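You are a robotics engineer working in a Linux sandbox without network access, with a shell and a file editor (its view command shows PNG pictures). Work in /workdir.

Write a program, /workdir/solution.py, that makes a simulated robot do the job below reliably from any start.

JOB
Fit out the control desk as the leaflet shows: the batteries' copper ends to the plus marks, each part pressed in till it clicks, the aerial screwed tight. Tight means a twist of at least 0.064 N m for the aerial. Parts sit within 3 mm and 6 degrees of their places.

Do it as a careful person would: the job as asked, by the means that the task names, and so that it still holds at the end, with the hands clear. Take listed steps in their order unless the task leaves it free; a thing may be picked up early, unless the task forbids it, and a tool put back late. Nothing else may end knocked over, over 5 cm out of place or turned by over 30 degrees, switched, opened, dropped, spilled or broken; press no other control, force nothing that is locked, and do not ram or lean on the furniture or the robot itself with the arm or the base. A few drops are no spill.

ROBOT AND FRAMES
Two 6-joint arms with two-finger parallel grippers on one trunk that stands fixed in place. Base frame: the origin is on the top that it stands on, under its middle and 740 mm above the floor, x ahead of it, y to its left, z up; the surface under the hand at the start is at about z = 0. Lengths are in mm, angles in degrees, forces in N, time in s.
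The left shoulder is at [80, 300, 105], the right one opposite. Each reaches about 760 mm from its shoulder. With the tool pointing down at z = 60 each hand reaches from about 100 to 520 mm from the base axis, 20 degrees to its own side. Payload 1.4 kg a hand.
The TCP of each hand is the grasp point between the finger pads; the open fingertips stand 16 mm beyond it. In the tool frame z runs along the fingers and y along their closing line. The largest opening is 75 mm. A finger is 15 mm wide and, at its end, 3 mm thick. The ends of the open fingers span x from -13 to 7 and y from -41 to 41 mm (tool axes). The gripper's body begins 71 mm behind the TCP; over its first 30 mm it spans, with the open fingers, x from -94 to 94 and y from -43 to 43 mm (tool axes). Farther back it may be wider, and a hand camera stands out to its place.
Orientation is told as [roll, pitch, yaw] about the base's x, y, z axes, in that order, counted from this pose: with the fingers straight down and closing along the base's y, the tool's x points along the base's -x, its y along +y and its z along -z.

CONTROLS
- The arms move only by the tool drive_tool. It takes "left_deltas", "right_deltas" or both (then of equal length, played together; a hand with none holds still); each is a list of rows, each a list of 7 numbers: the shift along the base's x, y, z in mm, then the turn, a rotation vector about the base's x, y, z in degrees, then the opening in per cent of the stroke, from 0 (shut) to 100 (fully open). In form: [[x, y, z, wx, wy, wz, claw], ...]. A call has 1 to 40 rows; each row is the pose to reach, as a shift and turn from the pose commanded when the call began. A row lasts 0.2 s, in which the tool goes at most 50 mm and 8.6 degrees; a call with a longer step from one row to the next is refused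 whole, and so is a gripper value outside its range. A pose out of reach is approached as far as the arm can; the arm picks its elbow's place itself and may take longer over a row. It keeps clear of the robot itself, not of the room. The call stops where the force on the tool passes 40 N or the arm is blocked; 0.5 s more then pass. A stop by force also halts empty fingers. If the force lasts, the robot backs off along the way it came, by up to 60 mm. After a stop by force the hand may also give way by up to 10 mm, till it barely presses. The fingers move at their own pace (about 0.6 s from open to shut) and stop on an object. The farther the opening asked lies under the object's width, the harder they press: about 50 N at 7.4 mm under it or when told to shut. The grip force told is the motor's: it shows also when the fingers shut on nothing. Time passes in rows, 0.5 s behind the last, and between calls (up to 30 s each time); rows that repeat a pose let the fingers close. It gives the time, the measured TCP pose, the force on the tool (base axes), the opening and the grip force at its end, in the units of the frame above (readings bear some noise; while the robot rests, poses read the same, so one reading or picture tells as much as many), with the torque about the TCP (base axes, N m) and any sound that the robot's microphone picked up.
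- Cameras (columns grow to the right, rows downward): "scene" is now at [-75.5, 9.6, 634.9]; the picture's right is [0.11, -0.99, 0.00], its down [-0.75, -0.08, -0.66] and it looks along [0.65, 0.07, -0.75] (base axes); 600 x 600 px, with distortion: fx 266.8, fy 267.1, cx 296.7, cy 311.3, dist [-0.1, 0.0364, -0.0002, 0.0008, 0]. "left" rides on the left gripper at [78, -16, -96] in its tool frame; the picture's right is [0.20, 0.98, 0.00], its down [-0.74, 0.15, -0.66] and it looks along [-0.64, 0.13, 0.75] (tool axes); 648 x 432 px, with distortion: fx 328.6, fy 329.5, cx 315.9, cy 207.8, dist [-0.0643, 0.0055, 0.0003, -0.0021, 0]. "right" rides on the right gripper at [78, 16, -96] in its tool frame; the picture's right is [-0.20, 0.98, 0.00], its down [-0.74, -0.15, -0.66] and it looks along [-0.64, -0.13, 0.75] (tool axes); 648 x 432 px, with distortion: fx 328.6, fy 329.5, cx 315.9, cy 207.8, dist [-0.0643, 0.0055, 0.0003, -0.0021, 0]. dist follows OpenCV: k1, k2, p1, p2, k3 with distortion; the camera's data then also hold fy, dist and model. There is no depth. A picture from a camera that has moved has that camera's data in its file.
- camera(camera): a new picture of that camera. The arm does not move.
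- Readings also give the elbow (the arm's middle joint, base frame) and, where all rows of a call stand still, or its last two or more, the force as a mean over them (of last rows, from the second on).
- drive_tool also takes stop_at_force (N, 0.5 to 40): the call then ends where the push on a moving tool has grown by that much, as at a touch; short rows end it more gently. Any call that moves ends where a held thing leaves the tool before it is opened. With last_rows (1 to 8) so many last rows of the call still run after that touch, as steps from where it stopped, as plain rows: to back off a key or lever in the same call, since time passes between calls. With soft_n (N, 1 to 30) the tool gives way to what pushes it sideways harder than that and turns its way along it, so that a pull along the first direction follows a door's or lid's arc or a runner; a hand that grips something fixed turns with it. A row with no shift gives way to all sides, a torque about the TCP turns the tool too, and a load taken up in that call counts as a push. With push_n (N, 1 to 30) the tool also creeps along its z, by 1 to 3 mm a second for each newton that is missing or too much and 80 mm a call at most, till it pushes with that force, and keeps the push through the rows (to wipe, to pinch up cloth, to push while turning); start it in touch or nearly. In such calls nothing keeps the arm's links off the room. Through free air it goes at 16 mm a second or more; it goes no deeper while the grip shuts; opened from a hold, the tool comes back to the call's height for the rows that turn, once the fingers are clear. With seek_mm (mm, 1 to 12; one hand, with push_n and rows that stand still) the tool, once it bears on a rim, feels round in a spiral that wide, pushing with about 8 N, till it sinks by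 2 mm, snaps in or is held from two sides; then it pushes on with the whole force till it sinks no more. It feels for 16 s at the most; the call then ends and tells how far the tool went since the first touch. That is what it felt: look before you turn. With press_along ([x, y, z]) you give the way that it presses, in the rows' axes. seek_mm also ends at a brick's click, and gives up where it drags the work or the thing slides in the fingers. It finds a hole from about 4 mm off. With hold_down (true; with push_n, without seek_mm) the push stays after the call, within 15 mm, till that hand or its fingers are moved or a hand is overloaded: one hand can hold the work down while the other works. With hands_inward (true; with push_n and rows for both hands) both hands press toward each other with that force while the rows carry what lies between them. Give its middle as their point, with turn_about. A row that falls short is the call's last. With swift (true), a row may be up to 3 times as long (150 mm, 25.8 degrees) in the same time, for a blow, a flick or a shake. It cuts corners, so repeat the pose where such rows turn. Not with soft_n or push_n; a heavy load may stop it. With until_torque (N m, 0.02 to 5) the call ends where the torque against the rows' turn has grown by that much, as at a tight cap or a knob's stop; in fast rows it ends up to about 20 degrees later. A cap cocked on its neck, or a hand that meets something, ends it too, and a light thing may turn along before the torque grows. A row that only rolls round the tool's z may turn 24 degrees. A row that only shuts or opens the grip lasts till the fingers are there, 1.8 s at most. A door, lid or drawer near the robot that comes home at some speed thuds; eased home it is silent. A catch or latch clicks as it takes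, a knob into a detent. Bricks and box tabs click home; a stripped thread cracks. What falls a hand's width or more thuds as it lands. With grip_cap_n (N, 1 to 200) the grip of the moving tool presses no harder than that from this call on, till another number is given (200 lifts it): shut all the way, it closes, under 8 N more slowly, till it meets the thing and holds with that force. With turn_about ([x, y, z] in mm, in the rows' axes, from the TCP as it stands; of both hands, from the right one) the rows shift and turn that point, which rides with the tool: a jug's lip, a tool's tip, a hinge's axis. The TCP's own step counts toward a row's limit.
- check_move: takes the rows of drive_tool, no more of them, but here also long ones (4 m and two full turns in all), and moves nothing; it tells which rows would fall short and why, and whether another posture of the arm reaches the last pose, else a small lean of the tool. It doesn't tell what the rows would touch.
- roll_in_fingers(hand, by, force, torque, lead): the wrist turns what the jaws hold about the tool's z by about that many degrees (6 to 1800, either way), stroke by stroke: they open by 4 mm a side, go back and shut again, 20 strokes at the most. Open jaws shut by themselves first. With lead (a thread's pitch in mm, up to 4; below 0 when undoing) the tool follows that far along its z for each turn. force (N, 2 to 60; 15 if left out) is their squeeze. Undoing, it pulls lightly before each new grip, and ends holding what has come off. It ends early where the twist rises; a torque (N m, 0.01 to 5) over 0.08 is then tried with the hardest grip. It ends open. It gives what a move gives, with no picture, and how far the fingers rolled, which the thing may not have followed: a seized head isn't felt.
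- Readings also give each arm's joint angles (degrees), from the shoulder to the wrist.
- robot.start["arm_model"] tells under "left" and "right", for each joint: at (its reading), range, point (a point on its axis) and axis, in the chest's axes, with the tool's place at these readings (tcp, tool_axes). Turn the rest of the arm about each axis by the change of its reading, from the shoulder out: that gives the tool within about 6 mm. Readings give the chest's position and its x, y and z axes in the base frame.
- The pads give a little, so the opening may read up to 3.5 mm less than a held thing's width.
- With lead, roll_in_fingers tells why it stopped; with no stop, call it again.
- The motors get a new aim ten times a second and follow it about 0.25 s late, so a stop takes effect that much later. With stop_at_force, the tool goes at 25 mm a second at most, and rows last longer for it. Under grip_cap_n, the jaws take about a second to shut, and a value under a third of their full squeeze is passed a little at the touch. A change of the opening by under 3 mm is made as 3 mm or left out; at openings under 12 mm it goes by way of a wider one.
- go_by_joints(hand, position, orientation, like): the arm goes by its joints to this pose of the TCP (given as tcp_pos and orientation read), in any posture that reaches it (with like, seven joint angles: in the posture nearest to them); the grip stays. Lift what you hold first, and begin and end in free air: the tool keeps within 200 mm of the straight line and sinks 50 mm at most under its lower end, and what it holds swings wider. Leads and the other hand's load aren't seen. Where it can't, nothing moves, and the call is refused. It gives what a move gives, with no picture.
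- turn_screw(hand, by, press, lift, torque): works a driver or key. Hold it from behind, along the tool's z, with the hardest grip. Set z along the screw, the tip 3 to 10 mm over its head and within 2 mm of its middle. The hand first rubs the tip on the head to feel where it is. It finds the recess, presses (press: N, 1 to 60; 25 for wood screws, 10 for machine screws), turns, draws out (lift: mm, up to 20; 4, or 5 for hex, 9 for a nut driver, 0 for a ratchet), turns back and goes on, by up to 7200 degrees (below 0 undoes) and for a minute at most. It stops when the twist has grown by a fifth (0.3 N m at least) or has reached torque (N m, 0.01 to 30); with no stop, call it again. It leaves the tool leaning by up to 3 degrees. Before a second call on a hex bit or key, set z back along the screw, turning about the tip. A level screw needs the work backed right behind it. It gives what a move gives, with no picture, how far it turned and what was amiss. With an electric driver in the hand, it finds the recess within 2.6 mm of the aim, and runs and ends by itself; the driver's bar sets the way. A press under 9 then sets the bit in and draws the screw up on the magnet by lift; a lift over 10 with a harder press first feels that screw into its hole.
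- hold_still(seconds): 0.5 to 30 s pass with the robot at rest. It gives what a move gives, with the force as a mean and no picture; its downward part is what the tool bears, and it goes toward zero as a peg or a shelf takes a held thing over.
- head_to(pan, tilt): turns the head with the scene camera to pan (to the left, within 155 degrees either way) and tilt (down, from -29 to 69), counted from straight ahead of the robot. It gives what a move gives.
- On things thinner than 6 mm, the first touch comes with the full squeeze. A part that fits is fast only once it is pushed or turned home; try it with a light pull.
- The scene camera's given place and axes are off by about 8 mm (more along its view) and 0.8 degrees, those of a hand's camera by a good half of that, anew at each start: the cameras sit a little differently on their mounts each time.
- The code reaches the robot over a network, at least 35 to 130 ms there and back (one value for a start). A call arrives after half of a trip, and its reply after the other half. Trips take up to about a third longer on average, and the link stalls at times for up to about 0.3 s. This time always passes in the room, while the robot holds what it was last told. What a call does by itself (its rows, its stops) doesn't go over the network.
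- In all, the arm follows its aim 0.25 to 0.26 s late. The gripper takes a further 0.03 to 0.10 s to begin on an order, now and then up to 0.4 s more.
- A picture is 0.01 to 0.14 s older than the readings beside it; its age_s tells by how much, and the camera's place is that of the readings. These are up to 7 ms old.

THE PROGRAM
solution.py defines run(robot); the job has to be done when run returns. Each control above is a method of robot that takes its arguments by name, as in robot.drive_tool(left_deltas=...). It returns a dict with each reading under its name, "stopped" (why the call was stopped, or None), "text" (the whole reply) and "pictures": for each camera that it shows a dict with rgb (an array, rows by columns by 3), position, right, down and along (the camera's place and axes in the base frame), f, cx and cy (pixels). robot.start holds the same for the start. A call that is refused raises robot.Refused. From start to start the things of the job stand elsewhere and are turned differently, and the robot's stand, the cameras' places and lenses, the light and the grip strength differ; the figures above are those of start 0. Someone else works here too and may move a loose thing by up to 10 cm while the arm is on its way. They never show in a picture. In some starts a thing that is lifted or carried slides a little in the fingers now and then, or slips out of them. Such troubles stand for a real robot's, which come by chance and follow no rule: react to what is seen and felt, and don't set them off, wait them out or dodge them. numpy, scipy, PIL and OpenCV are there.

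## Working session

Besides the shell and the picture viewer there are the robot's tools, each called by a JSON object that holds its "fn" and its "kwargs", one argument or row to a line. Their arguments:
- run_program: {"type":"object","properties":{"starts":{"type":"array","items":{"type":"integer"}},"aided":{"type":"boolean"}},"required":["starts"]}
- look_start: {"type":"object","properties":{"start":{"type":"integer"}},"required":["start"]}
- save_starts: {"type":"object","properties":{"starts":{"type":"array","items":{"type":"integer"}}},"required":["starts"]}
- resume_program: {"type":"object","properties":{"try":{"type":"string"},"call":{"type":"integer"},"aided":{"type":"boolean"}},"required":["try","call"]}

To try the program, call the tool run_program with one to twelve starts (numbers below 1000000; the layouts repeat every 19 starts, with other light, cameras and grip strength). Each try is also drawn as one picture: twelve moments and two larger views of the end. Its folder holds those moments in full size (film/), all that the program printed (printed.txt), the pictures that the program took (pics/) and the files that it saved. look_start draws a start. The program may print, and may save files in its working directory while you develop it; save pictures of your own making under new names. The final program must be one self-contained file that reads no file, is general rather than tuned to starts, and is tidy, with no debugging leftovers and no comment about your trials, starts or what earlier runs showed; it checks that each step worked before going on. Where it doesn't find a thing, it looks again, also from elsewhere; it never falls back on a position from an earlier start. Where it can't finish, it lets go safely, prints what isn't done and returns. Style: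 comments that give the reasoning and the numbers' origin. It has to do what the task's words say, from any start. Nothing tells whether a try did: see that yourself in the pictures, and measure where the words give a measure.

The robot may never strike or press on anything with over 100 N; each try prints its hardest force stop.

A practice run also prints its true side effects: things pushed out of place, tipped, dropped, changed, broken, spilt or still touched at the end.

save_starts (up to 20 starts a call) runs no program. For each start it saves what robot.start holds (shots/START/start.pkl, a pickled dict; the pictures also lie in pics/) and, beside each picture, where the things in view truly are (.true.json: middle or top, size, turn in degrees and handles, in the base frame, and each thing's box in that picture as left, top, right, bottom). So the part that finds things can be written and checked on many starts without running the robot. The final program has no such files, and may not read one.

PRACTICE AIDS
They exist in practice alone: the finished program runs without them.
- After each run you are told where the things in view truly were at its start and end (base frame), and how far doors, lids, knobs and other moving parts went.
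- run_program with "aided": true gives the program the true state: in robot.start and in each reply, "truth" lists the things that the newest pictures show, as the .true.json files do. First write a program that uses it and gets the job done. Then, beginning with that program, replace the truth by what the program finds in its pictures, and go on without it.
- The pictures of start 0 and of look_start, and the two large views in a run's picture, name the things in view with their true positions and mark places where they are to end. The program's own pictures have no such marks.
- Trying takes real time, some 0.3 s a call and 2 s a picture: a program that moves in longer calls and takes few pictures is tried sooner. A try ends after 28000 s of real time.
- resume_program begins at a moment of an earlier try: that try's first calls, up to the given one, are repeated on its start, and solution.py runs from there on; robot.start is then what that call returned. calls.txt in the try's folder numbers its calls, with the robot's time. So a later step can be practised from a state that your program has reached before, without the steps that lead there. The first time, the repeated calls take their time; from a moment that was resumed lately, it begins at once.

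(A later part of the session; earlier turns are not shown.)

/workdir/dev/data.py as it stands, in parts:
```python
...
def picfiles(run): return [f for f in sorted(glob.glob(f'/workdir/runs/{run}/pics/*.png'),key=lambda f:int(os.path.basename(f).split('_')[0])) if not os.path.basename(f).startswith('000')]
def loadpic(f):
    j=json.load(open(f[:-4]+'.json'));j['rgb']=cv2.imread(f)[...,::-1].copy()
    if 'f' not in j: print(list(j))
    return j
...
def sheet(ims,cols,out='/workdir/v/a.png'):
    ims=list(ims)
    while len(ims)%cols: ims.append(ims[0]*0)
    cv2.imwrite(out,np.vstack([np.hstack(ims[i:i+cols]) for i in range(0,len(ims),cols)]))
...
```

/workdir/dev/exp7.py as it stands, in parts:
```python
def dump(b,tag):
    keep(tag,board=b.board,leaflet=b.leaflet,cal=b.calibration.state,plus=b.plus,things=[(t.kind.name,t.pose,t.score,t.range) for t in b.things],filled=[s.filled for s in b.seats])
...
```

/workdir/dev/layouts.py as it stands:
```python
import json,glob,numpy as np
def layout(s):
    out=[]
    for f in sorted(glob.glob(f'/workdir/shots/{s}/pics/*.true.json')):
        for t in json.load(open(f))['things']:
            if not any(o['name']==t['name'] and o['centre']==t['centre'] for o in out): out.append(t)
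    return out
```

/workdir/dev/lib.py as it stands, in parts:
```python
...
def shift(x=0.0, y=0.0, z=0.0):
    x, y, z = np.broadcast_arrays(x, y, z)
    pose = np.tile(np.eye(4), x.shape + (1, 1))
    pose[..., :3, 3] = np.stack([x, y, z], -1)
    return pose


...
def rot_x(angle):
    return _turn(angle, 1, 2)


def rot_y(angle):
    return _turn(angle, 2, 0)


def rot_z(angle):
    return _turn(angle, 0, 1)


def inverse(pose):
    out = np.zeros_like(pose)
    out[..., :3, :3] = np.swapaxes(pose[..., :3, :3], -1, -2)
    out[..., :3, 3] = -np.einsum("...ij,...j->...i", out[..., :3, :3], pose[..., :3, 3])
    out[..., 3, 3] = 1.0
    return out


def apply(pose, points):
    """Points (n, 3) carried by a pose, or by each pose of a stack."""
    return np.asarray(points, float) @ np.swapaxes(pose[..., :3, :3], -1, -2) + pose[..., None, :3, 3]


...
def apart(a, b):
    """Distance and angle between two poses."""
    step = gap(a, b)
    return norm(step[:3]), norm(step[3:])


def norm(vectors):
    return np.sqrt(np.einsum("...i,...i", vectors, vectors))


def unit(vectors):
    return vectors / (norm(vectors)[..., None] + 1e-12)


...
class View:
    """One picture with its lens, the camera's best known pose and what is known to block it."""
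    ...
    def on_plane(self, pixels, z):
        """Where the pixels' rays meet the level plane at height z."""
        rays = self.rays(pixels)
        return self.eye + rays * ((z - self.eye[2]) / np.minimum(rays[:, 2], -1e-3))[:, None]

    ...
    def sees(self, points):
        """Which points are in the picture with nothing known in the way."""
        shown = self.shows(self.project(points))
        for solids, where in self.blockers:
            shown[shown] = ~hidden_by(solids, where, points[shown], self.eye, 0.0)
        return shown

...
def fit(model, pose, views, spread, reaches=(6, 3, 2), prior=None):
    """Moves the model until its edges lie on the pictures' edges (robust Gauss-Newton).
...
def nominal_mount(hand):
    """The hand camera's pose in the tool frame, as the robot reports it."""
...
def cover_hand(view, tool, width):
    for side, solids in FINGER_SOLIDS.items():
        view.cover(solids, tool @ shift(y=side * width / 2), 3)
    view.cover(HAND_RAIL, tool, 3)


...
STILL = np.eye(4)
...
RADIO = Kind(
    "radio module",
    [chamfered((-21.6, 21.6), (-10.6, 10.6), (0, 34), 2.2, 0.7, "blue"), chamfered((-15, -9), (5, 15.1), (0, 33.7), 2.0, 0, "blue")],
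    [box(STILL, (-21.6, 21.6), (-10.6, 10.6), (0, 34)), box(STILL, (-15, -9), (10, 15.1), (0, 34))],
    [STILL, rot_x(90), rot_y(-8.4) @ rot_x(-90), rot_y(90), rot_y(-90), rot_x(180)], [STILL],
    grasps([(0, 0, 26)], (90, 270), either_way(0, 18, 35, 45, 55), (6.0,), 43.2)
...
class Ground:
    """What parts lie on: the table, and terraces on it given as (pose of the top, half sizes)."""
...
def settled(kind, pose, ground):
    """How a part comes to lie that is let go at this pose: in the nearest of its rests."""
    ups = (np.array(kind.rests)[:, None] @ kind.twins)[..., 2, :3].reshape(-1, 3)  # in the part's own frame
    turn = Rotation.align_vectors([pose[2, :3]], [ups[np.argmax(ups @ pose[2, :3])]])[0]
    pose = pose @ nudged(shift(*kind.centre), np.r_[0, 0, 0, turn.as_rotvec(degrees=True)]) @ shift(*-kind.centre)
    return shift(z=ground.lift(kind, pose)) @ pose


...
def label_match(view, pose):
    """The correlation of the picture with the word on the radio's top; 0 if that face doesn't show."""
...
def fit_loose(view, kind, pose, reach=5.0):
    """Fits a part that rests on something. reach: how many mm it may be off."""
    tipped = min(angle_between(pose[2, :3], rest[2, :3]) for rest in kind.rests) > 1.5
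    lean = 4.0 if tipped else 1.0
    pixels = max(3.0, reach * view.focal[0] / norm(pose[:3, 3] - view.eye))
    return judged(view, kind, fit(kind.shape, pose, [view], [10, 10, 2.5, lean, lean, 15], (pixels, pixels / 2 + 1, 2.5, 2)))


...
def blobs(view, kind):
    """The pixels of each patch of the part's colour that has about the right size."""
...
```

```bash
cd /workdir/dev; cat > t80.py <<'E'
# views of the radio at its start, with camera poses tied to it
from data import *
from layouts import layout
out=[]
for run,s,t,p,n,bal,vp,w in pickle.load(open('radios.pkl','rb')):
    F=picfiles(run)
    true=rot_z(t['yaw'])@RADIO.rests[1 if t['tilt']==90 else 0];true=shift(*t['centre'][:2],9)@true
    for i in list(range(0,min(n,14)))+list(range(max(n-5,14),n)):
        pic=loadpic(F[i]);hand=os.path.basename(F[i]).split('_')[1][:-4]
        if hand=='scene' or hand not in bal: continue
        v=View(pic,None,bal[hand]);cover_hand(v,v.pose@inverse(nominal_mount(hand)),w if i==n-1 else 75)
        c=apply(true,[RADIO.middle])
        if norm(c[0]-v.eye)>420: continue
        for b in blobs(v,RADIO):
            spot=v.on_plane([b.mean(0)],25.0)[0]
            if norm(spot-c[0])>50: continue
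            st=shift(*(spot-c[0]))@true
            f=max((fit(RADIO.shape,st@shift(z=17)@rot_z(a)@shift(z=-17),[v],[10,10,8,4,4,8],(8,5,3,2)) for a in (0,)),key=lambda f:f.share)
            if f.share>0.6 and v.sees(apply(f.pose,RADIO.skin)).mean()>0.6 and apart(f.pose,st)[1]<10:
                out.append((run,i+1,F[i],true@inverse(f.pose)@v.pose,bal[hand],hand,w if i==n-1 else 75,true,i==n-1))
print(len(out),sum(o[7][2,2]<0.5 for o in out))
pickle.dump(out,open('radioviews.pkl','wb'))
E
python3 t80.py
cat > t81.py <<'E'
from data import *
for run,n,f,pose,bal,hand,w,true,hover in pickle.load(open('radioviews.pkl','rb')):
    v=View(loadpic(f),pose,bal);cover_hand(v,v.pose@inverse(nominal_mount(hand)),w)
    fits=[fit_loose(v,RADIO,true@shift(z=17)@turn@shift(z=-17),4.0) for turn in (STILL,rot_x(180),rot_y(180),rot_z(180))]
    print(run,n,'L' if true[2,2]<.5 else 'U','H'*hover,int(norm(v.eye-true[:3,3])),' | '.join('%.2f %3d %3d l%.1f'%(f.share,f.count,f.count*(2-1/max(f.share,.01)),label_match(v,f.pose)) for f in fits),'face %.1f'%(unit(v.eye-apply(true,[RADIO.middle])[0])@true[:3,2]))
E
python3 t81.py
```

```text
136 85
020_start57 7 L  285 0.94 142 133 l0.0 | 0.91 113 102 l0.1 | 0.67 107  55 l0.1 | 0.91 108  97 l0.0 face -0.4
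020_start57 8 L  254 0.95 143 136 l0.0 | 0.91 114 102 l0.1 | 0.66 106  51 l0.1 | 0.92 108  98 l0.0 face -0.3
020_start58 2 U  420 0.78 123  88 l0.2 | 0.67  81  40 l0.0 | 0.60  82  26 l0.0 | 0.67  83  42 l0.2 face 0.5
020_start58 7 U  283 0.78 104  75 l0.5 | 0.58  68  18 l0.0 | 0.64  76  32 l0.0 | 0.57  70  16 l0.2 face 0.9
020_start58 48 U H 196 0.82  97  76 l0.8 | 0.69  91  49 l0.0 | 0.85  88  73 l0.0 | 0.65  98  46 l0.3 face 0.9
020_start61 1 L  378 0.70 106  61 l0.0 | 0.90 108  95 l0.0 | 0.63  96  39 l0.0 | 0.87 104  89 l0.0 face -0.2
020_start61 6 L  368 0.84 125 100 l0.0 | 0.90 117 104 l0.0 | 0.69  95  53 l0.0 | 0.87 101  85 l0.0 face -0.1
020_start61 7 L  269 0.87 132 112 l0.0 | 0.79  89  65 l0.0 | 0.65  99  45 l0.0 | 0.83  93  74 l0.0 face -0.0
020_start61 8 L  316 0.94 152 142 l0.6 | 0.86 107  90 l0.0 | 0.73 112  71 l0.0 | 0.90 114 102 l0.2 face 0.6
020_start61 43 L H 188 0.88 129 112 l0.7 | 0.73  76  47 l0.0 | 0.58  80  21 l0.0 | 0.78  85  61 l0.3 face 0.5
020_start67 7 L  297 0.85 132 109 l0.0 | 0.85 100  82 l0.0 | 0.67 102  52 l0.0 | 0.88 106  92 l0.0 face 0.2
020_start67 8 L  278 0.91 139 126 l0.0 | 0.92 104  95 l0.0 | 0.71 110  65 l0.0 | 0.94 106 100 l0.0 face -0.1
020_start67 68 L H 187 0.94 137 128 l0.6 | 0.87  93  79 l0.0 | 0.67  92  47 l0.0 | 0.90  99  88 l0.3 face 0.4
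020_start68 6 U  329 0.91 125 112 l0.3 | 0.66  98  47 l0.0 | 0.79  97  72 l0.0 | 0.66  96  46 l0.1 face 0.5
020_start68 35 U  284 0.92 127 116 l0.4 | 0.63  91  37 l0.0 | 0.74  92  60 l0.0 | 0.56  81  17 l0.1 face 0.6
020_start68 36 U  278 0.93 129 120 l0.4 | 0.66  97  47 l0.0 | 0.76  93  63 l0.0 | 0.56  82  18 l0.1 face 0.5
020_start68 37 U  270 0.93 120 111 l0.4 | 0.55  77  15 l0.0 | 0.68  78  42 l0.0 | 0.61  74  27 l0.1 face 0.5
020_start68 38 U  297 0.94 130 122 l0.4 | 0.64  94  41 l0.0 | 0.74  91  59 l0.0 | 0.64  93  40 l0.1 face 0.5
020_start68 39 U H 189 0.90  98  87 l0.7 | 0.65  87  39 l0.0 | 0.86  93  78 l0.0 | 0.64  91  39 l0.3 face 0.7
020_start69 6 U  387 0.92 132 121 l0.1 | 0.59  77  23 l0.0 | 0.77 104  73 l0.0 | 0.58  83  22 l0.1 face 0.4
020_start69 7 U  284 0.79 127  94 l0.7 | 0.72  95  58 l0.0 | 0.64  89  39 l0.0 | 0.69  99  54 l0.3 face 0.9
020_start69 82 U H 185 0.97 107 104 l0.8 | 0.70  95  54 l0.0 | 0.86  93  78 l0.0 | 0.71 101  59 l0.3 face 0.7
021_start76 7 L  248 0.86 130 108 l0.0 | 0.91 102  92 l0.0 | 0.67 103  51 l0.0 | 0.94 110 103 l0.0 face -0.1
021_start76 43 L H 166 0.90 122 108 l0.0 | 0.76  83  56 l0.1 | 0.55  79  14 l0.0 | 0.81  86  65 l0.0 face -0.5
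021_start77 51 U H 196 0.86 102  85 l0.8 | 0.65  87  40 l0.0 | 0.84  87  70 l0.0 | 0.62  93  35 l0.3 face 0.9
021_start79 7 L  269 0.93 139 128 l0.0 | 0.95 107 102 l0.0 | 0.72 110  67 l0.0 | 0.91 102  92 l0.0 face -0.0
021_start79 8 L  306 0.98 156 152 l0.6 | 0.90 111  99 l0.0 | 0.73 109  68 l0.0 | 0.91 114 103 l0.2 face 0.5
021_start79 11 L  288 0.73 109  68 l0.0 | 0.74  94  60 l0.1 | 0.56  92  18 l0.0 | 0.72  84  51 l0.0 face -0.9
021_start79 43 L H 178 0.92 133 122 l0.7 | 0.72  75  46 l0.0 | 0.55  75  13 l0.0 | 0.86  94  78 l0.3 face 0.4
021_start80 1 L  392 0.81 122  94 l0.0 | 0.84 101  81 l0.0 | 0.72  98  59 l0.0 | 0.80  94  71 l0.0 face -0.2
021_start80 7 L  262 0.96 146 140 l0.0 | 0.92 104  96 l0.0 | 0.73 111  69 l0.0 | 0.95 110 104 l0.0 face -0.1
021_start80 8 L  312 0.85 131 108 l0.0 | 0.85 100  82 l0.0 | 0.64  97  42 l0.0 | 0.83  99  79 l0.0 face 0.2
021_start80 9 L  306 0.95 153 144 l0.6 | 0.89 110  96 l0.0 | 0.76 116  80 l0.0 | 0.90 112  99 l0.2 face 0.5
021_start80 45 L H 180 0.91 134 121 l0.7 | 0.83  88  70 l0.0 | 0.62  85  32 l0.0 | 0.86  94  79 l0.3 face 0.5
021_start81 7 U  295 0.88 117 100 l0.6 | 0.66  78  37 l0.0 | 0.67  75  38 l0.0 | 0.69  83  46 l0.2 face 0.8
021_start81 8 U  307 0.82 124  96 l0.7 | 0.67  90  46 l0.0 | 0.60  81  27 l0.0 | 0.71  95  56 l0.2 face 0.8
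021_start81 9 U  284 0.90 131 116 l0.7 | 0.77  94  66 l0.0 | 0.70 100  56 l0.0 | 0.74 109  71 l0.2 face 0.8
021_start81 51 U H 191 0.86  98  82 l0.8 | 0.65  87  40 l0.0 | 0.83  86  69 l0.0 | 0.62  93  36 l0.3 face 0.9
021_start82 1 U  414 0.62  86  34 l0.2 | 0.48  65  -6 l0.0 | 0.47  63  -9 l0.0 | 0.51  67   3 l0.1 face 0.5
021_start82 7 U  279 0.87 129 110 l0.6 | 0.68  96  51 l0.0 | 0.74  96  62 l0.0 | 0.61  93  32 l0.2 face 0.9
021_start82 46 U H 189 0.95 104  98 l0.8 | 0.67  90  45 l0.0 | 0.86  92  77 l0.0 | 0.66  95  46 l0.3 face 0.7
021_start83 1 L  370 0.73  98  61 l0.0 | 0.69  83  46 l0.0 | 0.57  85  19 l0.0 | 0.75 100  66 l0.0 face -0.2
021_start83 7 L  295 0.88 132 113 l0.0 | 0.84 103  83 l0.0 | 0.66 106  52 l0.0 | 0.86 103  86 l0.0 face -0.5
021_start83 10 L  294 0.93 148 137 l0.3 | 0.91 108  97 l0.0 | 0.71 107  62 l0.0 | 0.92 113 103 l0.1 face 0.3
021_start83 43 L  281 0.87 131 110 l0.0 | 0.87 104  89 l0.0 | 0.69 106  57 l0.0 | 0.90 106  94 l0.0 face -0.2
021_start83 44 L  321 0.90 147 131 l0.5 | 0.90 111  98 l0.0 | 0.72 109  66 l0.0 | 0.88 111  96 l0.2 face 0.5
021_start83 45 L H 153 0.80 109  81 l0.0 | 0.67  73  37 l0.0 | 0.49  70  -2 l-0.0 | 0.68  73  38 l0.0 face -0.7
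021_start84 5 L  362 0.94 136 127 l0.4 | 0.86 104  87 l0.0 | 0.67  99  51 l0.0 | 0.85 105  86 l0.1 face 0.6
021_start84 7 L  259 0.87 133 113 l0.0 | 0.79  91  66 l0.0 | 0.60  95  31 l0.0 | 0.85  98  81 l0.0 face -0.0
021_start84 8 L  267 0.84 123 100 l0.0 | 0.79  78  57 l0.0 | 0.60  84  29 l0.0 | 0.82  89  69 l0.0 face 0.2
021_start84 39 L  322 0.86 137 115 l0.4 | 0.90 105  93 l0.0 | 0.69 104  57 l0.0 | 0.87 108  92 l0.2 face 0.4
021_start84 40 L  309 0.94 143 134 l0.0 | 0.91 109  98 l0.0 | 0.67 103  51 l0.0 | 0.92 108  98 l0.0 face -0.2
021_start84 41 L  257 0.87 124 106 l0.0 | 0.82  81  63 l0.0 | 0.57  77  19 l0.0 | 0.79  85  62 l0.0 face 0.2
021_start85 7 L  290 0.92 146 134 l0.0 | 0.88 103  89 l0.0 | 0.69 105  58 l0.0 | 0.92 113 103 l0.0 face 0.2
021_start85 8 L  258 0.97 116 112 l0.0 | 0.86  99  83 l0.0 | 0.64  76  33 l0.0 | 0.97  94  91 l0.0 face 0.0
021_start85 10 L  317 0.61  94  34 l0.0 | 0.72  85  52 l0.0 | 0.58  87  22 l0.0 | 0.75  90  60 l0.0 face 0.2
021_start85 11 L  342 0.76 116  79 l0.0 | 0.71  83  49 l0.0 | 0.54  82  10 l0.0 | 0.71  83  48 l0.0 face -0.1
021_start85 49 L H 193 0.66  99  49 l0.0 | 0.90  92  82 l0.0 | 0.50  67   0 l0.0 | 0.55  65  12 l0.1 face 0.9
021_start86 1 L  420 0.78 123  89 l0.4 | 0.72  87  53 l0.0 | 0.65  88  41 l0.0 | 0.71  88  52 l0.2 face 0.5
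021_start86 7 L  291 0.82 127  99 l0.0 | 0.78  92  66 l0.0 | 0.59  89  26 l0.0 | 0.87 104  88 l0.0 face 0.2
021_start86 8 L  268 0.86 131 109 l0.0 | 0.79  97  71 l0.0 | 0.63 101  42 l0.0 | 0.78  92  66 l0.0 face -0.2
021_start86 50 L  297 0.90 137 122 l0.0 | 0.86 102  85 l0.0 | 0.63  98  41 l0.0 | 0.83  97  77 l0.0 face -0.2
021_start86 51 L  265 0.90 145 129 l0.0 | 0.74  87  57 l0.0 | 0.63  97  41 l0.0 | 0.89 102  89 l0.0 face 0.1
021_start87 2 U  329 0.71 109  63 l0.2 | 0.64  84  36 l0.0 | 0.54  73  10 l0.0 | 0.65  83  38 l0.1 face 0.7
021_start87 6 U  347 0.90 125 112 l0.3 | 0.71 107  64 l0.0 | 0.84 103  83 l0.0 | 0.72 104  63 l0.1 face 0.5
021_start87 7 U  285 0.82  67  52 l0.7 | 0.74  86  56 l0.0 | 0.63  55  23 l0.0 | 0.57  56  13 l0.2 face 1.0
021_start87 40 U  301 0.97 135 131 l0.5 | 0.65  96  45 l0.0 | 0.76  94  64 l0.0 | 0.55  80  14 l0.1 face 0.6
021_start87 41 U  288 0.97 130 126 l0.4 | 0.66  94  45 l0.0 | 0.76  91  62 l0.0 | 0.61  80  29 l0.1 face 0.5
021_start87 42 U  281 0.96 119 114 l0.4 | 0.63  84  34 l0.0 | 0.73  79  50 l0.0 | 0.65  72  33 l0.1 face 0.5
021_start87 43 U  307 0.93 129 120 l0.3 | 0.67  99  51 l0.0 | 0.79  98  71 l0.0 | 0.59  85  24 l0.1 face 0.6
023_start100 7 U  283 0.88 146 127 l0.7 | 0.84 103  84 l0.0 | 0.74 110  72 l0.0 | 0.77 105  73 l0.3 face 1.0
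023_start100 59 U H 199 0.91 108  97 l0.8 | 0.69  92  50 l0.0 | 0.87  90  77 l0.0 | 0.65  97  44 l0.3 face 0.9
023_start104 2 L  398 0.63  96  39 l0.1 | 0.70  84  48 l0.0 | 0.58  88  25 l0.0 | 0.83 100  79 l0.1 face 0.3
023_start104 7 L  297 0.85 132 109 l0.0 | 0.80  94  71 l0.0 | 0.62  94  35 l0.0 | 0.84 100  81 l0.0 face 0.2
023_start104 8 L  265 0.88 135 117 l0.0 | 0.88 101  87 l0.0 | 0.69 110  61 l0.0 | 0.94 109 102 l0.0 face -0.0
023_start104 9 L  325 0.66 102  50 l0.2 | 0.76  90  61 l0.0 | 0.57  86  20 l0.0 | 0.73  87  54 l0.0 face 0.3
023_start104 10 L  347 0.79 121  90 l0.0 | 0.76  91  62 l0.0 | 0.57  87  20 l0.0 | 0.77  90  63 l0.0 face -0.2
023_start105 1 L  421 0.91 145 131 l0.4 | 0.86 104  87 l0.0 | 0.77 105  73 l0.0 | 0.87 108  91 l0.2 face 0.6
023_start105 8 L  263 0.89 145 127 l0.5 | 0.93 112 104 l0.0 | 0.73 112  70 l0.0 | 0.89 112  98 l0.2 face 0.4
023_start105 9 L  274 0.93 141 130 l0.0 | 0.91 102  92 l0.0 | 0.68 107  57 l0.0 | 0.92 107  97 l0.0 face -0.1
023_start105 14 L  276 0.96 146 139 l0.0 | 0.92 104  95 l0.0 | 0.72 112  67 l0.0 | 0.94 110 103 l0.0 face -0.1
023_start106 2 U  331 0.81 125  96 l0.4 | 0.76 101  69 l0.0 | 0.65  88  40 l0.0 | 0.74  94  61 l0.2 face 0.7
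023_start106 6 U  338 0.90 125 112 l0.4 | 0.64  96  42 l0.0 | 0.77  95  67 l0.0 | 0.65  94  42 l0.1 face 0.5
023_start106 7 U  286 0.88 121 105 l0.7 | 0.72 107  65 l0.0 | 0.87 106  91 l0.0 | 0.68 114  61 l0.3 face 1.0
023_start106 36 U  285 0.97 133 128 l0.5 | 0.67  96  49 l0.0 | 0.80  98  73 l0.0 | 0.62  83  32 l0.2 face 0.6
023_start106 37 U  276 0.97 128 124 l0.5 | 0.66  91  44 l0.0 | 0.79  92  68 l0.0 | 0.64  81  36 l0.1 face 0.5
023_start106 39 U  291 0.97 134 130 l0.6 | 0.68  99  52 l0.0 | 0.81 100  76 l0.0 | 0.59  86  27 l0.1 face 0.6
023_start88 1 U  435 0.76 105  71 l0.1 | 0.49  68  -2 l0.0 | 0.56  68  15 l0.0 | 0.61  80  28 l0.1 face 0.5
023_start88 5 U  393 0.88 125 107 l0.2 | 0.54  70  10 l0.0 | 0.69  93  50 l0.0 | 0.57  75  19 l0.1 face 0.5
023_start88 7 U  275 0.83 123  98 l0.7 | 0.75  99  66 l0.0 | 0.78 103  74 l0.0 | 0.69 100  54 l0.3 face 1.0
023_start88 11 U  321 0.90 115 102 l0.6 | 0.71  89  52 l0.0 | 0.84  89  72 l0.0 | 0.69  83  46 l0.2 face 0.9
023_start88 56 U H 195 0.98 107 105 l0.7 | 0.69  93  52 l0.0 | 0.89  96  85 l0.0 | 0.68  98  52 l0.3 face 0.7
023_start89 5 L  400 0.67  99  49 l0.0 | 0.55  68  12 l0.1 | 0.51  78   3 l0.0 | 0.62  74  28 l0.0 face -0.5
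023_start89 7 L  269 0.90 139 124 l0.0 | 0.87  98  84 l0.0 | 0.65  98  45 l0.0 | 0.89 100  87 l0.0 face 0.0
023_start89 8 L  289 0.94 142 133 l0.0 | 0.96 108 104 l0.0 | 0.76 117  79 l0.0 | 0.98 110 108 l0.0 face -0.0
023_start89 9 L  303 0.87 135 115 l0.0 | 0.80  94  70 l0.0 | 0.63  96  39 l0.0 | 0.85 101  83 l0.0 face 0.2
023_start89 13 L  366 0.78 120  86 l0.0 | 0.74  87  56 l0.0 | 0.59  89  26 l0.0 | 0.80  96  72 l0.0 face 0.1
023_start89 46 L  307 0.89 139 122 l0.0 | 0.83  97  78 l0.0 | 0.57  87  22 l0.0 | 0.83  94  75 l0.0 face 0.1
023_start89 47 L  289 0.94 143 134 l0.0 | 0.96 108 103 l0.0 | 0.76 117  80 l0.0 | 0.98 111 109 l0.0 face -0.0
023_start90 6 L  466 0.68 105  56 l0.3 | 0.60  69  24 l0.0 | 0.53  76   8 l0.0 | 0.62  73  27 l0.1 face 0.7
023_start90 7 L  311 0.94 153 143 l0.4 | 0.90  96  85 l0.0 | 0.71  97  56 l0.0 | 0.81  89  69 l0.2 face 0.5
023_start90 8 L  313 0.91 139 125 l0.0 | 0.79  99  73 l0.1 | 0.61  98  35 l0.1 | 0.79  98  72 l0.0 face -0.5
023_start90 9 L  285 0.80 131  99 l0.2 | 0.77  91  63 l0.0 | 0.58  90  25 l0.0 | 0.81 100  76 l0.1 face 0.3
023_start90 47 L  313 0.94 138 129 l0.4 | 0.90  95  84 l0.0 | 0.70  96  54 l0.0 | 0.84  92  75 l0.2 face 0.5
023_start90 48 L  313 0.89 135 118 l0.0 | 0.79  99  72 l0.1 | 0.62 100  38 l0.1 | 0.80  98  73 l0.0 face -0.5
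023_start90 49 L  281 0.80 130  97 l0.2 | 0.77  92  64 l0.0 | 0.59  91  27 l0.0 | 0.79  99  73 l0.1 face 0.3
023_start90 50 L H 166 0.90 124 111 l0.0 | 0.69  75  41 l0.1 | 0.50  72   0 l0.2 | 0.82  87  68 l0.0 face -0.4
023_start91 1 U  405 0.91 130 118 l0.2 | 0.60  79  27 l0.0 | 0.70  95  53 l0.0 | 0.58  84  23 l0.1 face 0.5
023_start91 5 U  382 0.90 126 112 l0.1 | 0.66  86  41 l0.0 | 0.68  85  46 l0.0 | 0.53  76   7 l0.1 face 0.5
023_start91 7 U  279 0.88 116 100 l0.6 | 0.69 102  55 l0.0 | 0.80  96  72 l0.0 | 0.63 104  42 l0.2 face 0.9
023_start91 49 U H 192 0.98 107 104 l0.7 | 0.67  91  46 l0.0 | 0.88  94  81 l0.0 | 0.67  96  49 l0.3 face 0.7
023_start92 1 L  336 0.89 134 117 l0.0 | 0.94 106  99 l0.0 | 0.73 111  70 l0.0 | 0.95 111 105 l0.0 face -0.1
023_start92 2 L  418 0.70  95  53 l0.1 | 0.86 103  86 l0.0 | 0.65  96  45 l0.0 | 0.83 113  89 l0.0 face 0.3
023_start92 7 L  286 0.88 136 117 l0.0 | 0.77  90  64 l0.0 | 0.62  94  35 l0.0 | 0.83  93  74 l0.0 face 0.1
023_start92 8 L  304 0.88 134 116 l0.0 | 0.95 114 108 l0.0 | 0.71 109  63 l0.0 | 0.93 109 101 l0.0 face -0.2
023_start92 10 L  284 0.94 143 133 l0.0 | 0.88 109  95 l0.1 | 0.66 106  51 l0.0 | 0.90 107  96 l0.0 face -0.3
023_start92 52 L  303 0.85 128 105 l0.0 | 0.95 113 107 l0.0 | 0.69 106  58 l0.0 | 0.93 109 100 l0.0 face -0.2
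023_start92 53 L  287 0.86 134 112 l0.0 | 0.78  91  65 l0.0 | 0.63  96  38 l0.0 | 0.85  95  78 l0.0 face 0.1
023_start92 54 L  287 0.87 135 115 l0.0 | 0.76  89  61 l0.0 | 0.62  95  36 l0.0 | 0.85  95  78 l0.0 face 0.1
023_start92 55 L  302 0.86 131 110 l0.0 | 0.96 114 109 l0.0 | 0.69 106  58 l0.0 | 0.94 111 104 l0.0 face -0.2
023_start92 56 L H 180 0.79 108  80 l0.0 | 0.66  67  32 l0.0 | 0.46  67 -10 l0.0 | 0.66  64  31 l0.0 face -0.1
023_start93 5 L  375 0.91 125 113 l0.0 | 0.90 106  95 l0.0 | 0.68 102  55 l0.0 | 0.93 127 118 l0.0 face 0.1
023_start93 7 L  256 0.94 145 136 l0.0 | 0.94 108 101 l0.0 | 0.74 119  77 l0.0 | 0.96 108 104 l0.0 face -0.1
023_start93 9 L  263 0.95 136 129 l0.0 | 0.94 105  98 l0.0 | 0.69  92  50 l0.0 | 0.97  95  92 l0.0 face 0.1
023_start93 39 L  325 0.86 119 100 l0.3 | 0.83  98  78 l0.0 | 0.66  99  49 l0.0 | 0.82  99  78 l0.1 face 0.3
023_start93 40 L  284 0.92 145 132 l0.0 | 0.85 100  83 l0.0 | 0.65  98  44 l0.0 | 0.93 113 104 l0.0 face 0.2
023_start93 41 L  337 0.90 134 119 l0.0 | 0.81 100  77 l0.1 | 0.62  99  38 l0.1 | 0.81  97  74 l0.0 face -0.5
023_start93 42 L  255 0.91 139 125 l0.0 | 0.94 109 102 l0.0 | 0.70 110  63 l0.0 | 0.94 106 100 l0.0 face -0.1
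023_start93 43 L H 168 0.95 144 136 l0.0 | 0.87 108  92 l0.2 | 0.68 110  59 l0.2 | 0.89 105  91 l0.0 face -0.4
023_start97 1 U  426 0.90 107  94 l0.2 | 0.63  86  35 l0.0 | 0.77  92  64 l0.0 | 0.64  80  34 l0.1 face 0.5
023_start97 7 U  287 0.80 133  99 l0.8 | 0.81  99  76 l0.0 | 0.72 107  65 l0.0 | 0.73  99  62 l0.3 face 1.0
023_start97 36 U  365 0.93 133 124 l0.2 | 0.58  66  19 l0.0 | 0.73  98  61 l0.0 | 0.63  77  31 l0.1 face 0.4
023_start97 37 U  356 0.95 133 126 l0.1 | 0.57  63  14 l0.0 | 0.73  99  63 l0.0 | 0.63  75  31 l0.1 face 0.4
023_start97 38 U  351 0.95 126 119 l0.2 | 0.65  58  26 l0.0 | 0.75  96  64 l0.0 | 0.74  73  47 l0.1 face 0.3
023_start97 39 U  376 0.90 127 113 l0.2 | 0.51  66   2 l0.0 | 0.71  96  56 l0.0 | 0.54  77  11 l0.1 face 0.4
023_start97 40 U H 196 0.98 107 105 l0.8 | 0.68  92  49 l0.0 | 0.89  96  84 l0.0 | 0.67  95  47 l0.3 face 0.7
```

```bash
cd /workdir/dev; cat > t81.py <<'E'
from data import *
G=Ground((shift(z=9),(2000,2000)));G.levels=[9.0]
for run,n,f,pose,bal,hand,w,true,hover in pickle.load(open('radioviews.pkl','rb')):
    if true[2,2]>.5: continue
    v=View(loadpic(f),pose,bal);cover_hand(v,v.pose@inverse(nominal_mount(hand)),w)
    fits=[fit_loose(v,RADIO,settled(RADIO,true@shift(z=17)@turn@shift(z=-17),G),4.0) for turn in (STILL,rot_x(180),rot_y(180),rot_z(180))]
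    m=np.array([f.score*f.count**0.3 for f in fits])
    print(run,n,'H'*hover,int(norm(v.eye-true[:3,3])),' | '.join('%.2f %3d'%(f.score,f.count) for f in fits),'ratio %.2f %.2f'%(m[2]/m[0],max(m[1],m[3])/m[0]))
E
python3 t81.py | awk '{print $(NF-1),$NF,$1,$2,$3}' | sort -k2 | tail -22;  python3 - <<'E'
from data import *
F=picfiles('021_start85')
ims=[]
for n in (48,49):
    im=cv2.imread(F[n-1])[::-1,::-1].copy();cv2.putText(im,str(n),(3,14),0,0.5,(0,255,255),1);ims.append(im)
sheet(ims,2)
E
```

```text
0.72 0.78 023_start93 42 255
0.75 0.80 023_start92 8 304
0.73 0.81 020_start67 7 297
0.64 0.81 021_start84 8 267
0.63 0.82 021_start86 50 297
0.77 0.82 023_start92 52 303
0.76 0.83 021_start83 1 370
0.59 0.83 021_start85 8 258
0.65 0.84 023_start93 9 263
0.54 0.85 021_start86 7 291
0.75 0.85 023_start92 55 302
0.64 0.87 023_start92 54 287
0.63 0.87 023_start92 7 286
0.74 0.89 023_start104 8 265
0.70 0.89 023_start90 6 466
0.61 0.90 020_start61 1 378
0.72 0.90 020_start67 8 278
0.68 0.90 023_start105 9 274
0.66 0.92 023_start92 53 287
0.73 0.93 021_start76 7 248
0.85 1.43 023_start92 2 418
0.62 1.44 023_start89 5 400
```

View /workdir/v/a.png

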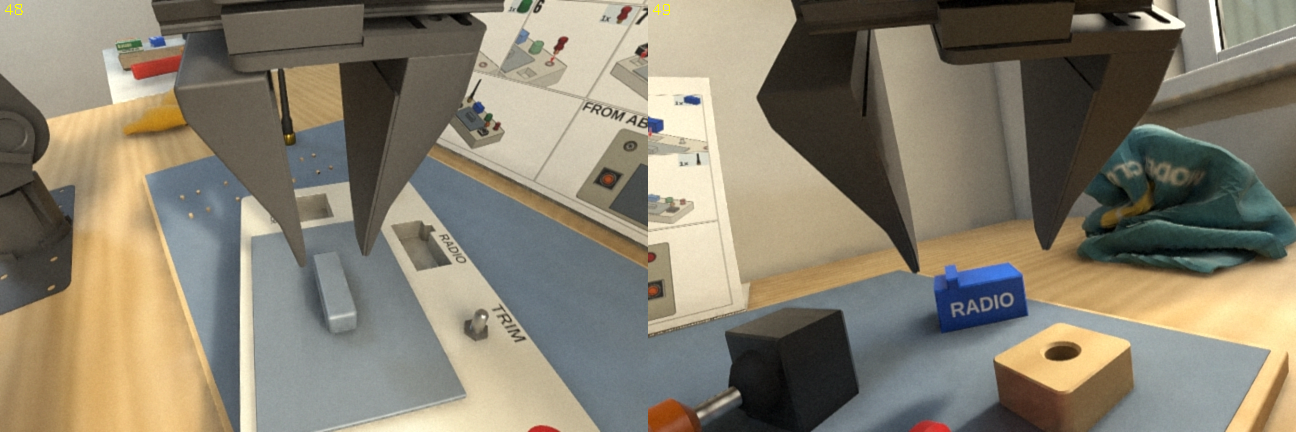

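```bash
cd /workdir; grep -v "pic [0-9]" runs/023_start94/dev.txt | grep -E "PLAN|SETBACK|found batt|hover|doubt" | cut -c1-170 | head -70; ls runs/023_start94 runs/023_start94/film; cat src/46_room.py; sed -n 60,176p src/10_geometry.py
```

```text
    found battery [366.6 156.7  14.5] up [-0.  0.  1.] 0.76 []
    found battery [364.5  93.2  15.3] up [0. 0. 1.] 0.49 []
    found battery cover [ 387.5 -288.    19. ] up [-0.  0.  1.] 0.8 []
    found battery [244.  143.   16.2] up [0. 0. 1.] 0.86 []
    found battery [ 98.9 148.6   6.2] up [0. 0. 1.] 0.87 []
    found battery [365.3 154.5  16.4] up [-0.  0.  1.] 0.89 ['battery']
    found battery [363.6  92.   15.9] up [0. 0. 1.] 0.75 ['battery']
PLAN battery [365.3 154.5  15.9] left 0 17.67 False
   hover battery [363.8 151.   15.8] moved [3.7 0.2] cost 4.4 score 0.89 rise -0.58
PLAN battery [362.1  89.6  15.9] right 7 42.45 False
   hover battery [361.7  90.8  16.1] moved [1.2 1.4] cost 31.44 score 0.75 rise 2.28
PLAN battery [ 98.9 148.6   7. ] left 0 22.94 False
    doubt battery [ 98.9 148.6   7. ] 0.0 0.03
    found battery [244.8 141.8  16.5] up [0. 0. 1.] 0.87 ['battery']
    found battery [ 49.4 159.7   8.6] up [0. 0. 1.] 0.79 []
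SETBACK the battery isn't as it was last seen
PLAN battery [ 49.4 159.7   7. ] right 5 57.87 False
    doubt battery [ 49.4 159.7   7. ] 0.0 0.03
SETBACK the battery isn't as it was last seen
    found battery [246.8 148.5  18.1] up [0. 0. 1.] 0.99 ['battery']
    found battery [ 30.7 185.7   5.9] up [-0.  0.  1.] 0.9 []
PLAN battery [245.9 143.6  16.1] left 6 107.93 True
   hover battery [243.7 143.6  15.9] moved [2.2 0.6] cost 9.86 score 0.99 rise -1.68
    found battery [200.9  74.7  16. ] up [ 0. -0.  1.] 0.86 ['battery']
PLAN battery [200.9  74.7  16. ] right 7 25.97 False
   hover battery [201.6  76.6  15.9] moved [2.  0.2] cost 18.32 score 0.86 rise 2.81
PLAN battery [ 30.1 185.7   7. ] left 30 121.21 True
SETBACK the arm can't get that close to itself
PLAN battery [ 30.1 185.7   7. ] left 30 131.77 True
SETBACK the arm can't get that close to itself
PLAN battery [ 30.1 185.7   7. ] left 32 151.63 True
SETBACK no clear way for the left arm
PLAN battery [ 30.1 185.7   7. ] left 30 152.29 True
SETBACK the arm can't get that close to itself
PLAN battery [ 30.1 185.7   7. ] left 32 200.63 True
SETBACK no clear way for the left arm
PLAN battery [ 30.1 185.7   7. ] left 32 249.63 True
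SETBACK no clear way for the left arm
PLAN battery [ 30.1 185.7   7. ] left 32 298.63 True
SETBACK no clear way for the left arm
PLAN battery [ 30.1 185.7   7. ] left 32 347.63 True
SETBACK no clear way for the left arm
PLAN battery [ 30.1 185.7   7. ] left 32 396.63 True
SETBACK no clear way for the left arm
PLAN battery [ 30.1 185.7   7. ] left 32 445.63 True
SETBACK no clear way for the left arm
PLAN battery [ 30.1 185.7   7. ] left 32 494.63 True
SETBACK no clear way for the left arm
PLAN battery [ 30.1 185.7   7. ] left 32 543.63 True
SETBACK no clear way for the left arm
PLAN battery [ 30.1 185.7   7. ] left 32 592.63 True
SETBACK no clear way for the left arm
PLAN battery [ 30.1 185.7   7. ] left 32 641.63 True
SETBACK no clear way for the left arm
PLAN battery [ 30.1 185.7   7. ] left 32 690.63 True
SETBACK no clear way for the left arm
PLAN battery [ 30.1 185.7   7. ] left 32 739.63 True
SETBACK no clear way for the left arm
PLAN battery [ 30.1 185.7   7. ] left 32 788.63 True
SETBACK no clear way for the left arm
PLAN battery [ 30.1 185.7   7. ] left 32 837.63 True
SETBACK no clear way for the left arm
PLAN battery [ 30.1 185.7   7. ] left 32 886.63 True
SETBACK no clear way for the left arm
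runs/023_start94:
calls.txt
dev.txt
film
film.png
keep.pkl
pics
printed.txt
solution.py

runs/023_start94/film:
00_0s.png
01_24s.png
02_54s.png
03_79s.png
04_100s.png
05_117s.png
06_145s.png
07_173s.png
08_204s.png
09_260s.png
10_306s.png
11_349s.png


# ---------------------------------------------------------------------------
# What stands round the desk: the board with its holders, and the leaflet.
# Both frames have x away from the robot.
# ---------------------------------------------------------------------------

BOARD_HALF = (150.0, 310.0)
LEVEL = [8, 8, 2, 0.3, 0.3, 2]  # how far a fit may move a big thing that stands level
PLUG_STAND = (-108.0, -250.0)
BOARD_SLAB = box(np.eye(4), (-150, 150), (-310, 310), (-BOARD_TOP, 0))
STAND_BLOCK = box(shift(*PLUG_STAND), (-14, 14), (-16, 16), (0, 14))
STAND_BODY = [block((-122, -94), (-266, -234), (0, 13.5), "any")]
PEGS = [drum(shift(30, 278), 3, (0, 11))]  # the aerial's, and those that keep the batteries from rolling
PEGS += [box(shift(row + side, y), (-2, 2), (-2, 2), (0, 2.5)) for row in (-111, -65, -19, 27) for side in (-8.3, 8.3) for y in (186, 224)]
ZONE_MARGIN = (150.0, 130.0)  # parts may have rolled or been moved this far off the board
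BESIDE_BOARD = [box(np.eye(4), (-400, 400), y, (0, 100)) for y in ((-700, -430), (430, 700))]  # other people's things
UNSEEN = box(np.eye(4), (100, 600), (-600, 600), (0, 102))  # the standing aerial is the tallest part
LEAFLET_LEAN = rot_y(30)
LEAFLET_SHEET = box(LEAFLET_LEAN, (0, 60), (-210, 210), (0, 305))
LEAFLET_BODY = [Solid(apply(LEAFLET_LEAN, list(itertools.product((1, 20), (-210, 210), (0, 305)))), "pale", 50)]

MAT_OUTLINE = Outline(Edges.rectangle((0, 0, 0), np.array(BOARD_HALF) - 3, "mat", 8.0, 6.0))
_corners = apply(LEAFLET_LEAN, [(0, -210, 150), (0, -210, 1), (0, 210, 1), (0, 210, 150)])
LEAFLET_OUTLINE = Outline(*[Edges.line(a, b, outward, "pale", 6.0, 4.0) for a, b, outward in zip(
    _corners, _corners[1:], ((0, -1, 0), (0, 0, -1), (0, 1, 0)))])


def board_from_above(view):
    def template(points, turn):
        beyond = (abs(apply(turn, points)[:, :2]) - BOARD_HALF).max(1)
        return np.where(beyond < 0, 1.0, -2.0 * (beyond < 30))

    pose, score = match_plan(view, view.like("mat"), shift(z=BOARD_TOP), ((-80, 680), (-560, 560)), template, np.arange(-24, 25, 3.0))
    return fit(MAT_OUTLINE, pose, [view], LEVEL, (6, 4, 3, 2)), score


def leaflet_from_above(view, board):
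    """The leaflet stands behind the board: pale inside its foot and lower sides, not pale outside."""
    edges = LEAFLET_OUTLINE.outline[LEAFLET_OUTLINE.outline.points[:, 2] < 70][::2]
    x, y, yaw = grid(np.arange(0, 140, 5.0), np.arange(-280, 281, 8.0), np.arange(-16, 17, 4.0))
    poses = board @ shift(BOARD_HALF[0] + x, y, -BOARD_TOP) @ rot_z(yaw)
    pale = cv2.GaussianBlur(view.like("pale"), (0, 0), 1.0)
    inside, outside = (view.lookup(pale, view.project(apply(poses, edges.points + k * edges.outward))) for k in (-6, 8))
    return fit(LEAFLET_OUTLINE, poses[np.argmax((inside - outside).sum(1))], [view], LEVEL, (4, 3, 2))
    out = np.zeros_like(pose)
    out[..., :3, :3] = np.swapaxes(pose[..., :3, :3], -1, -2)
    out[..., :3, 3] = -np.einsum("...ij,...j->...i", out[..., :3, :3], pose[..., :3, 3])
    out[..., 3, 3] = 1.0
    return out


def apply(pose, points):
    """Points (n, 3) carried by a pose, or by each pose of a stack."""
    return np.asarray(points, float) @ np.swapaxes(pose[..., :3, :3], -1, -2) + pose[..., None, :3, 3]


def nudged(pose, step):
    """The pose shifted by step[:3] and turned about its own origin by the rotation vector step[3:]."""
    out = pose.copy()
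    out[:3, :3] = Rotation.from_rotvec(step[3:], degrees=True).as_matrix() @ pose[:3, :3]
    out[:3, 3] += step[:3]
    return out


def gap(start, end):
    """The step that nudges start onto end."""
    turn = Rotation.from_matrix(end[:3, :3] @ start[:3, :3].T).as_rotvec(degrees=True)
    return np.r_[end[:3, 3] - start[:3, 3], turn]


def apart(a, b):
    """Distance and angle between two poses."""
    step = gap(a, b)
    return norm(step[:3]), norm(step[3:])


def norm(vectors):
    return np.sqrt(np.einsum("...i,...i", vectors, vectors))


def unit(vectors):
    return vectors / (norm(vectors)[..., None] + 1e-12)


def middle_of(points):
    return (points.min(0) + points.max(0)) / 2


def heading(vector):
    return np.degrees(np.arctan2(vector[1], vector[0]))


def level(pose, z):
    """The pose set level at this height."""
    return shift(*pose[:2, 3], z) @ rot_z(heading(pose[:2, 0]))


def angle_between(a, b):
    return np.degrees(np.arccos(np.clip(np.sum(unit(a) * unit(b), -1), -1, 1)))


def grid(*axes):
    """All combinations of the given values, one array an axis."""
    return [a.ravel() for a in np.meshgrid(*axes, indexing="ij")]


# ---------------------------------------------------------------------------
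# Arm kinematics. The lengths are those of robot.start["arm_model"]. The joints
# are counted alike for both arms: base yaw, shoulder, elbow, wrist pitch, wrist
# yaw, roll, with all but the elbow at zero when the tool points straight ahead.
# ---------------------------------------------------------------------------

SIDE = {"left": 1, "right": -1}
BASE = {hand: np.array([60.0, 300.0 * side, 0.0]) for hand, side in SIDE.items()}
SHOULDER = (20.0, 105.0)
UPPER_ARM = 264.0
FOREARM = (245.0, 60.0)
WRIST = 74.0
TOOL_OFFSET = (44.0, 0.0, 166.3)  # the TCP lies 44 mm beside the roll axis
JOINT_MIN = np.array([-148.0, -88.0, 2.0, -88.0, -88.0, -118.0])
JOINT_MAX = np.array([148.0, 118.0, 175.0, 88.0, 88.0, 118.0])
TOOL_DOWN = rot_y(180)  # the tool's axes at orientation [0, 0, 0]


def link_frames(hand, q):
    """Frames at the shoulder, the elbow, the two wrist joints and the TCP."""
    q = np.moveaxis(np.asarray(q, float), -1, 0)
    shoulder = shift(*BASE[hand]) @ rot_z(q[0]) @ shift(SHOULDER[0], 0, SHOULDER[1]) @ rot_y(q[1])
    elbow = shoulder @ shift(z=UPPER_ARM) @ rot_y(q[2] - 90)
    pitch = elbow @ shift(FOREARM[0], 0, FOREARM[1]) @ rot_y(q[3])
    yaw = pitch @ shift(WRIST) @ rot_z(q[4])
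    return shoulder, elbow, pitch, yaw, yaw @ rot_x(q[5]) @ rot_y(90) @ shift(*TOOL_OFFSET)


def forward(hand, q):
    return link_frames(hand, q)[-1]


def solve(hand, pose):
    """Joint angles (elbow up) for a tool pose; NaN where the arm is too short."""
    wrist = pose[..., :3, 3] - pose[..., :3, :3] @ TOOL_OFFSET - BASE[hand]
    swing = np.degrees(np.arctan2(wrist[..., 1], wrist[..., 0]))
    local = rot_z(-swing) @ pose @ rot_y(-90)
    yaw = np.degrees(np.arcsin(np.clip(local[..., 1, 0], -1, 1)))
    pitch = np.degrees(np.arctan2(-local[..., 2, 0], local[..., 0, 0]))
    rest = rot_z(-yaw) @ rot_y(-pitch) @ local
    roll = np.degrees(np.arctan2(rest[..., 2, 1], rest[..., 1, 1]))
    out = norm(wrist[..., :2]) - WRIST * np.cos(np.radians(pitch)) - SHOULDER[0]
    high = wrist[..., 2] + WRIST * np.sin(np.radians(pitch)) - SHOULDER[1]
    span = np.hypot(out, high)
    cosine = (UPPER_ARM**2 + span**2 - np.hypot(*FOREARM) ** 2) / (2 * UPPER_ARM * span)
    lean = np.pi / 2 - np.arctan2(high, out) - np.arccos(np.where(abs(cosine) <= 1, cosine, np.nan))
    slope = np.degrees(np.arctan2(FOREARM[1], FOREARM[0])
                       - np.arctan2(high - UPPER_ARM * np.cos(lean), out - UPPER_ARM * np.sin(lean)))
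    lean = np.degrees(lean)
    return np.stack([swing, lean, slope - lean + 90, pitch - slope, yaw, roll], -1)


def joint_room(q):
    """Degrees left to the nearest joint stop; negative where the pose can't be reached."""
    return np.nan_to_num(np.minimum(q - JOINT_MIN, JOINT_MAX - q).min(-1), nan=-99.0)
```

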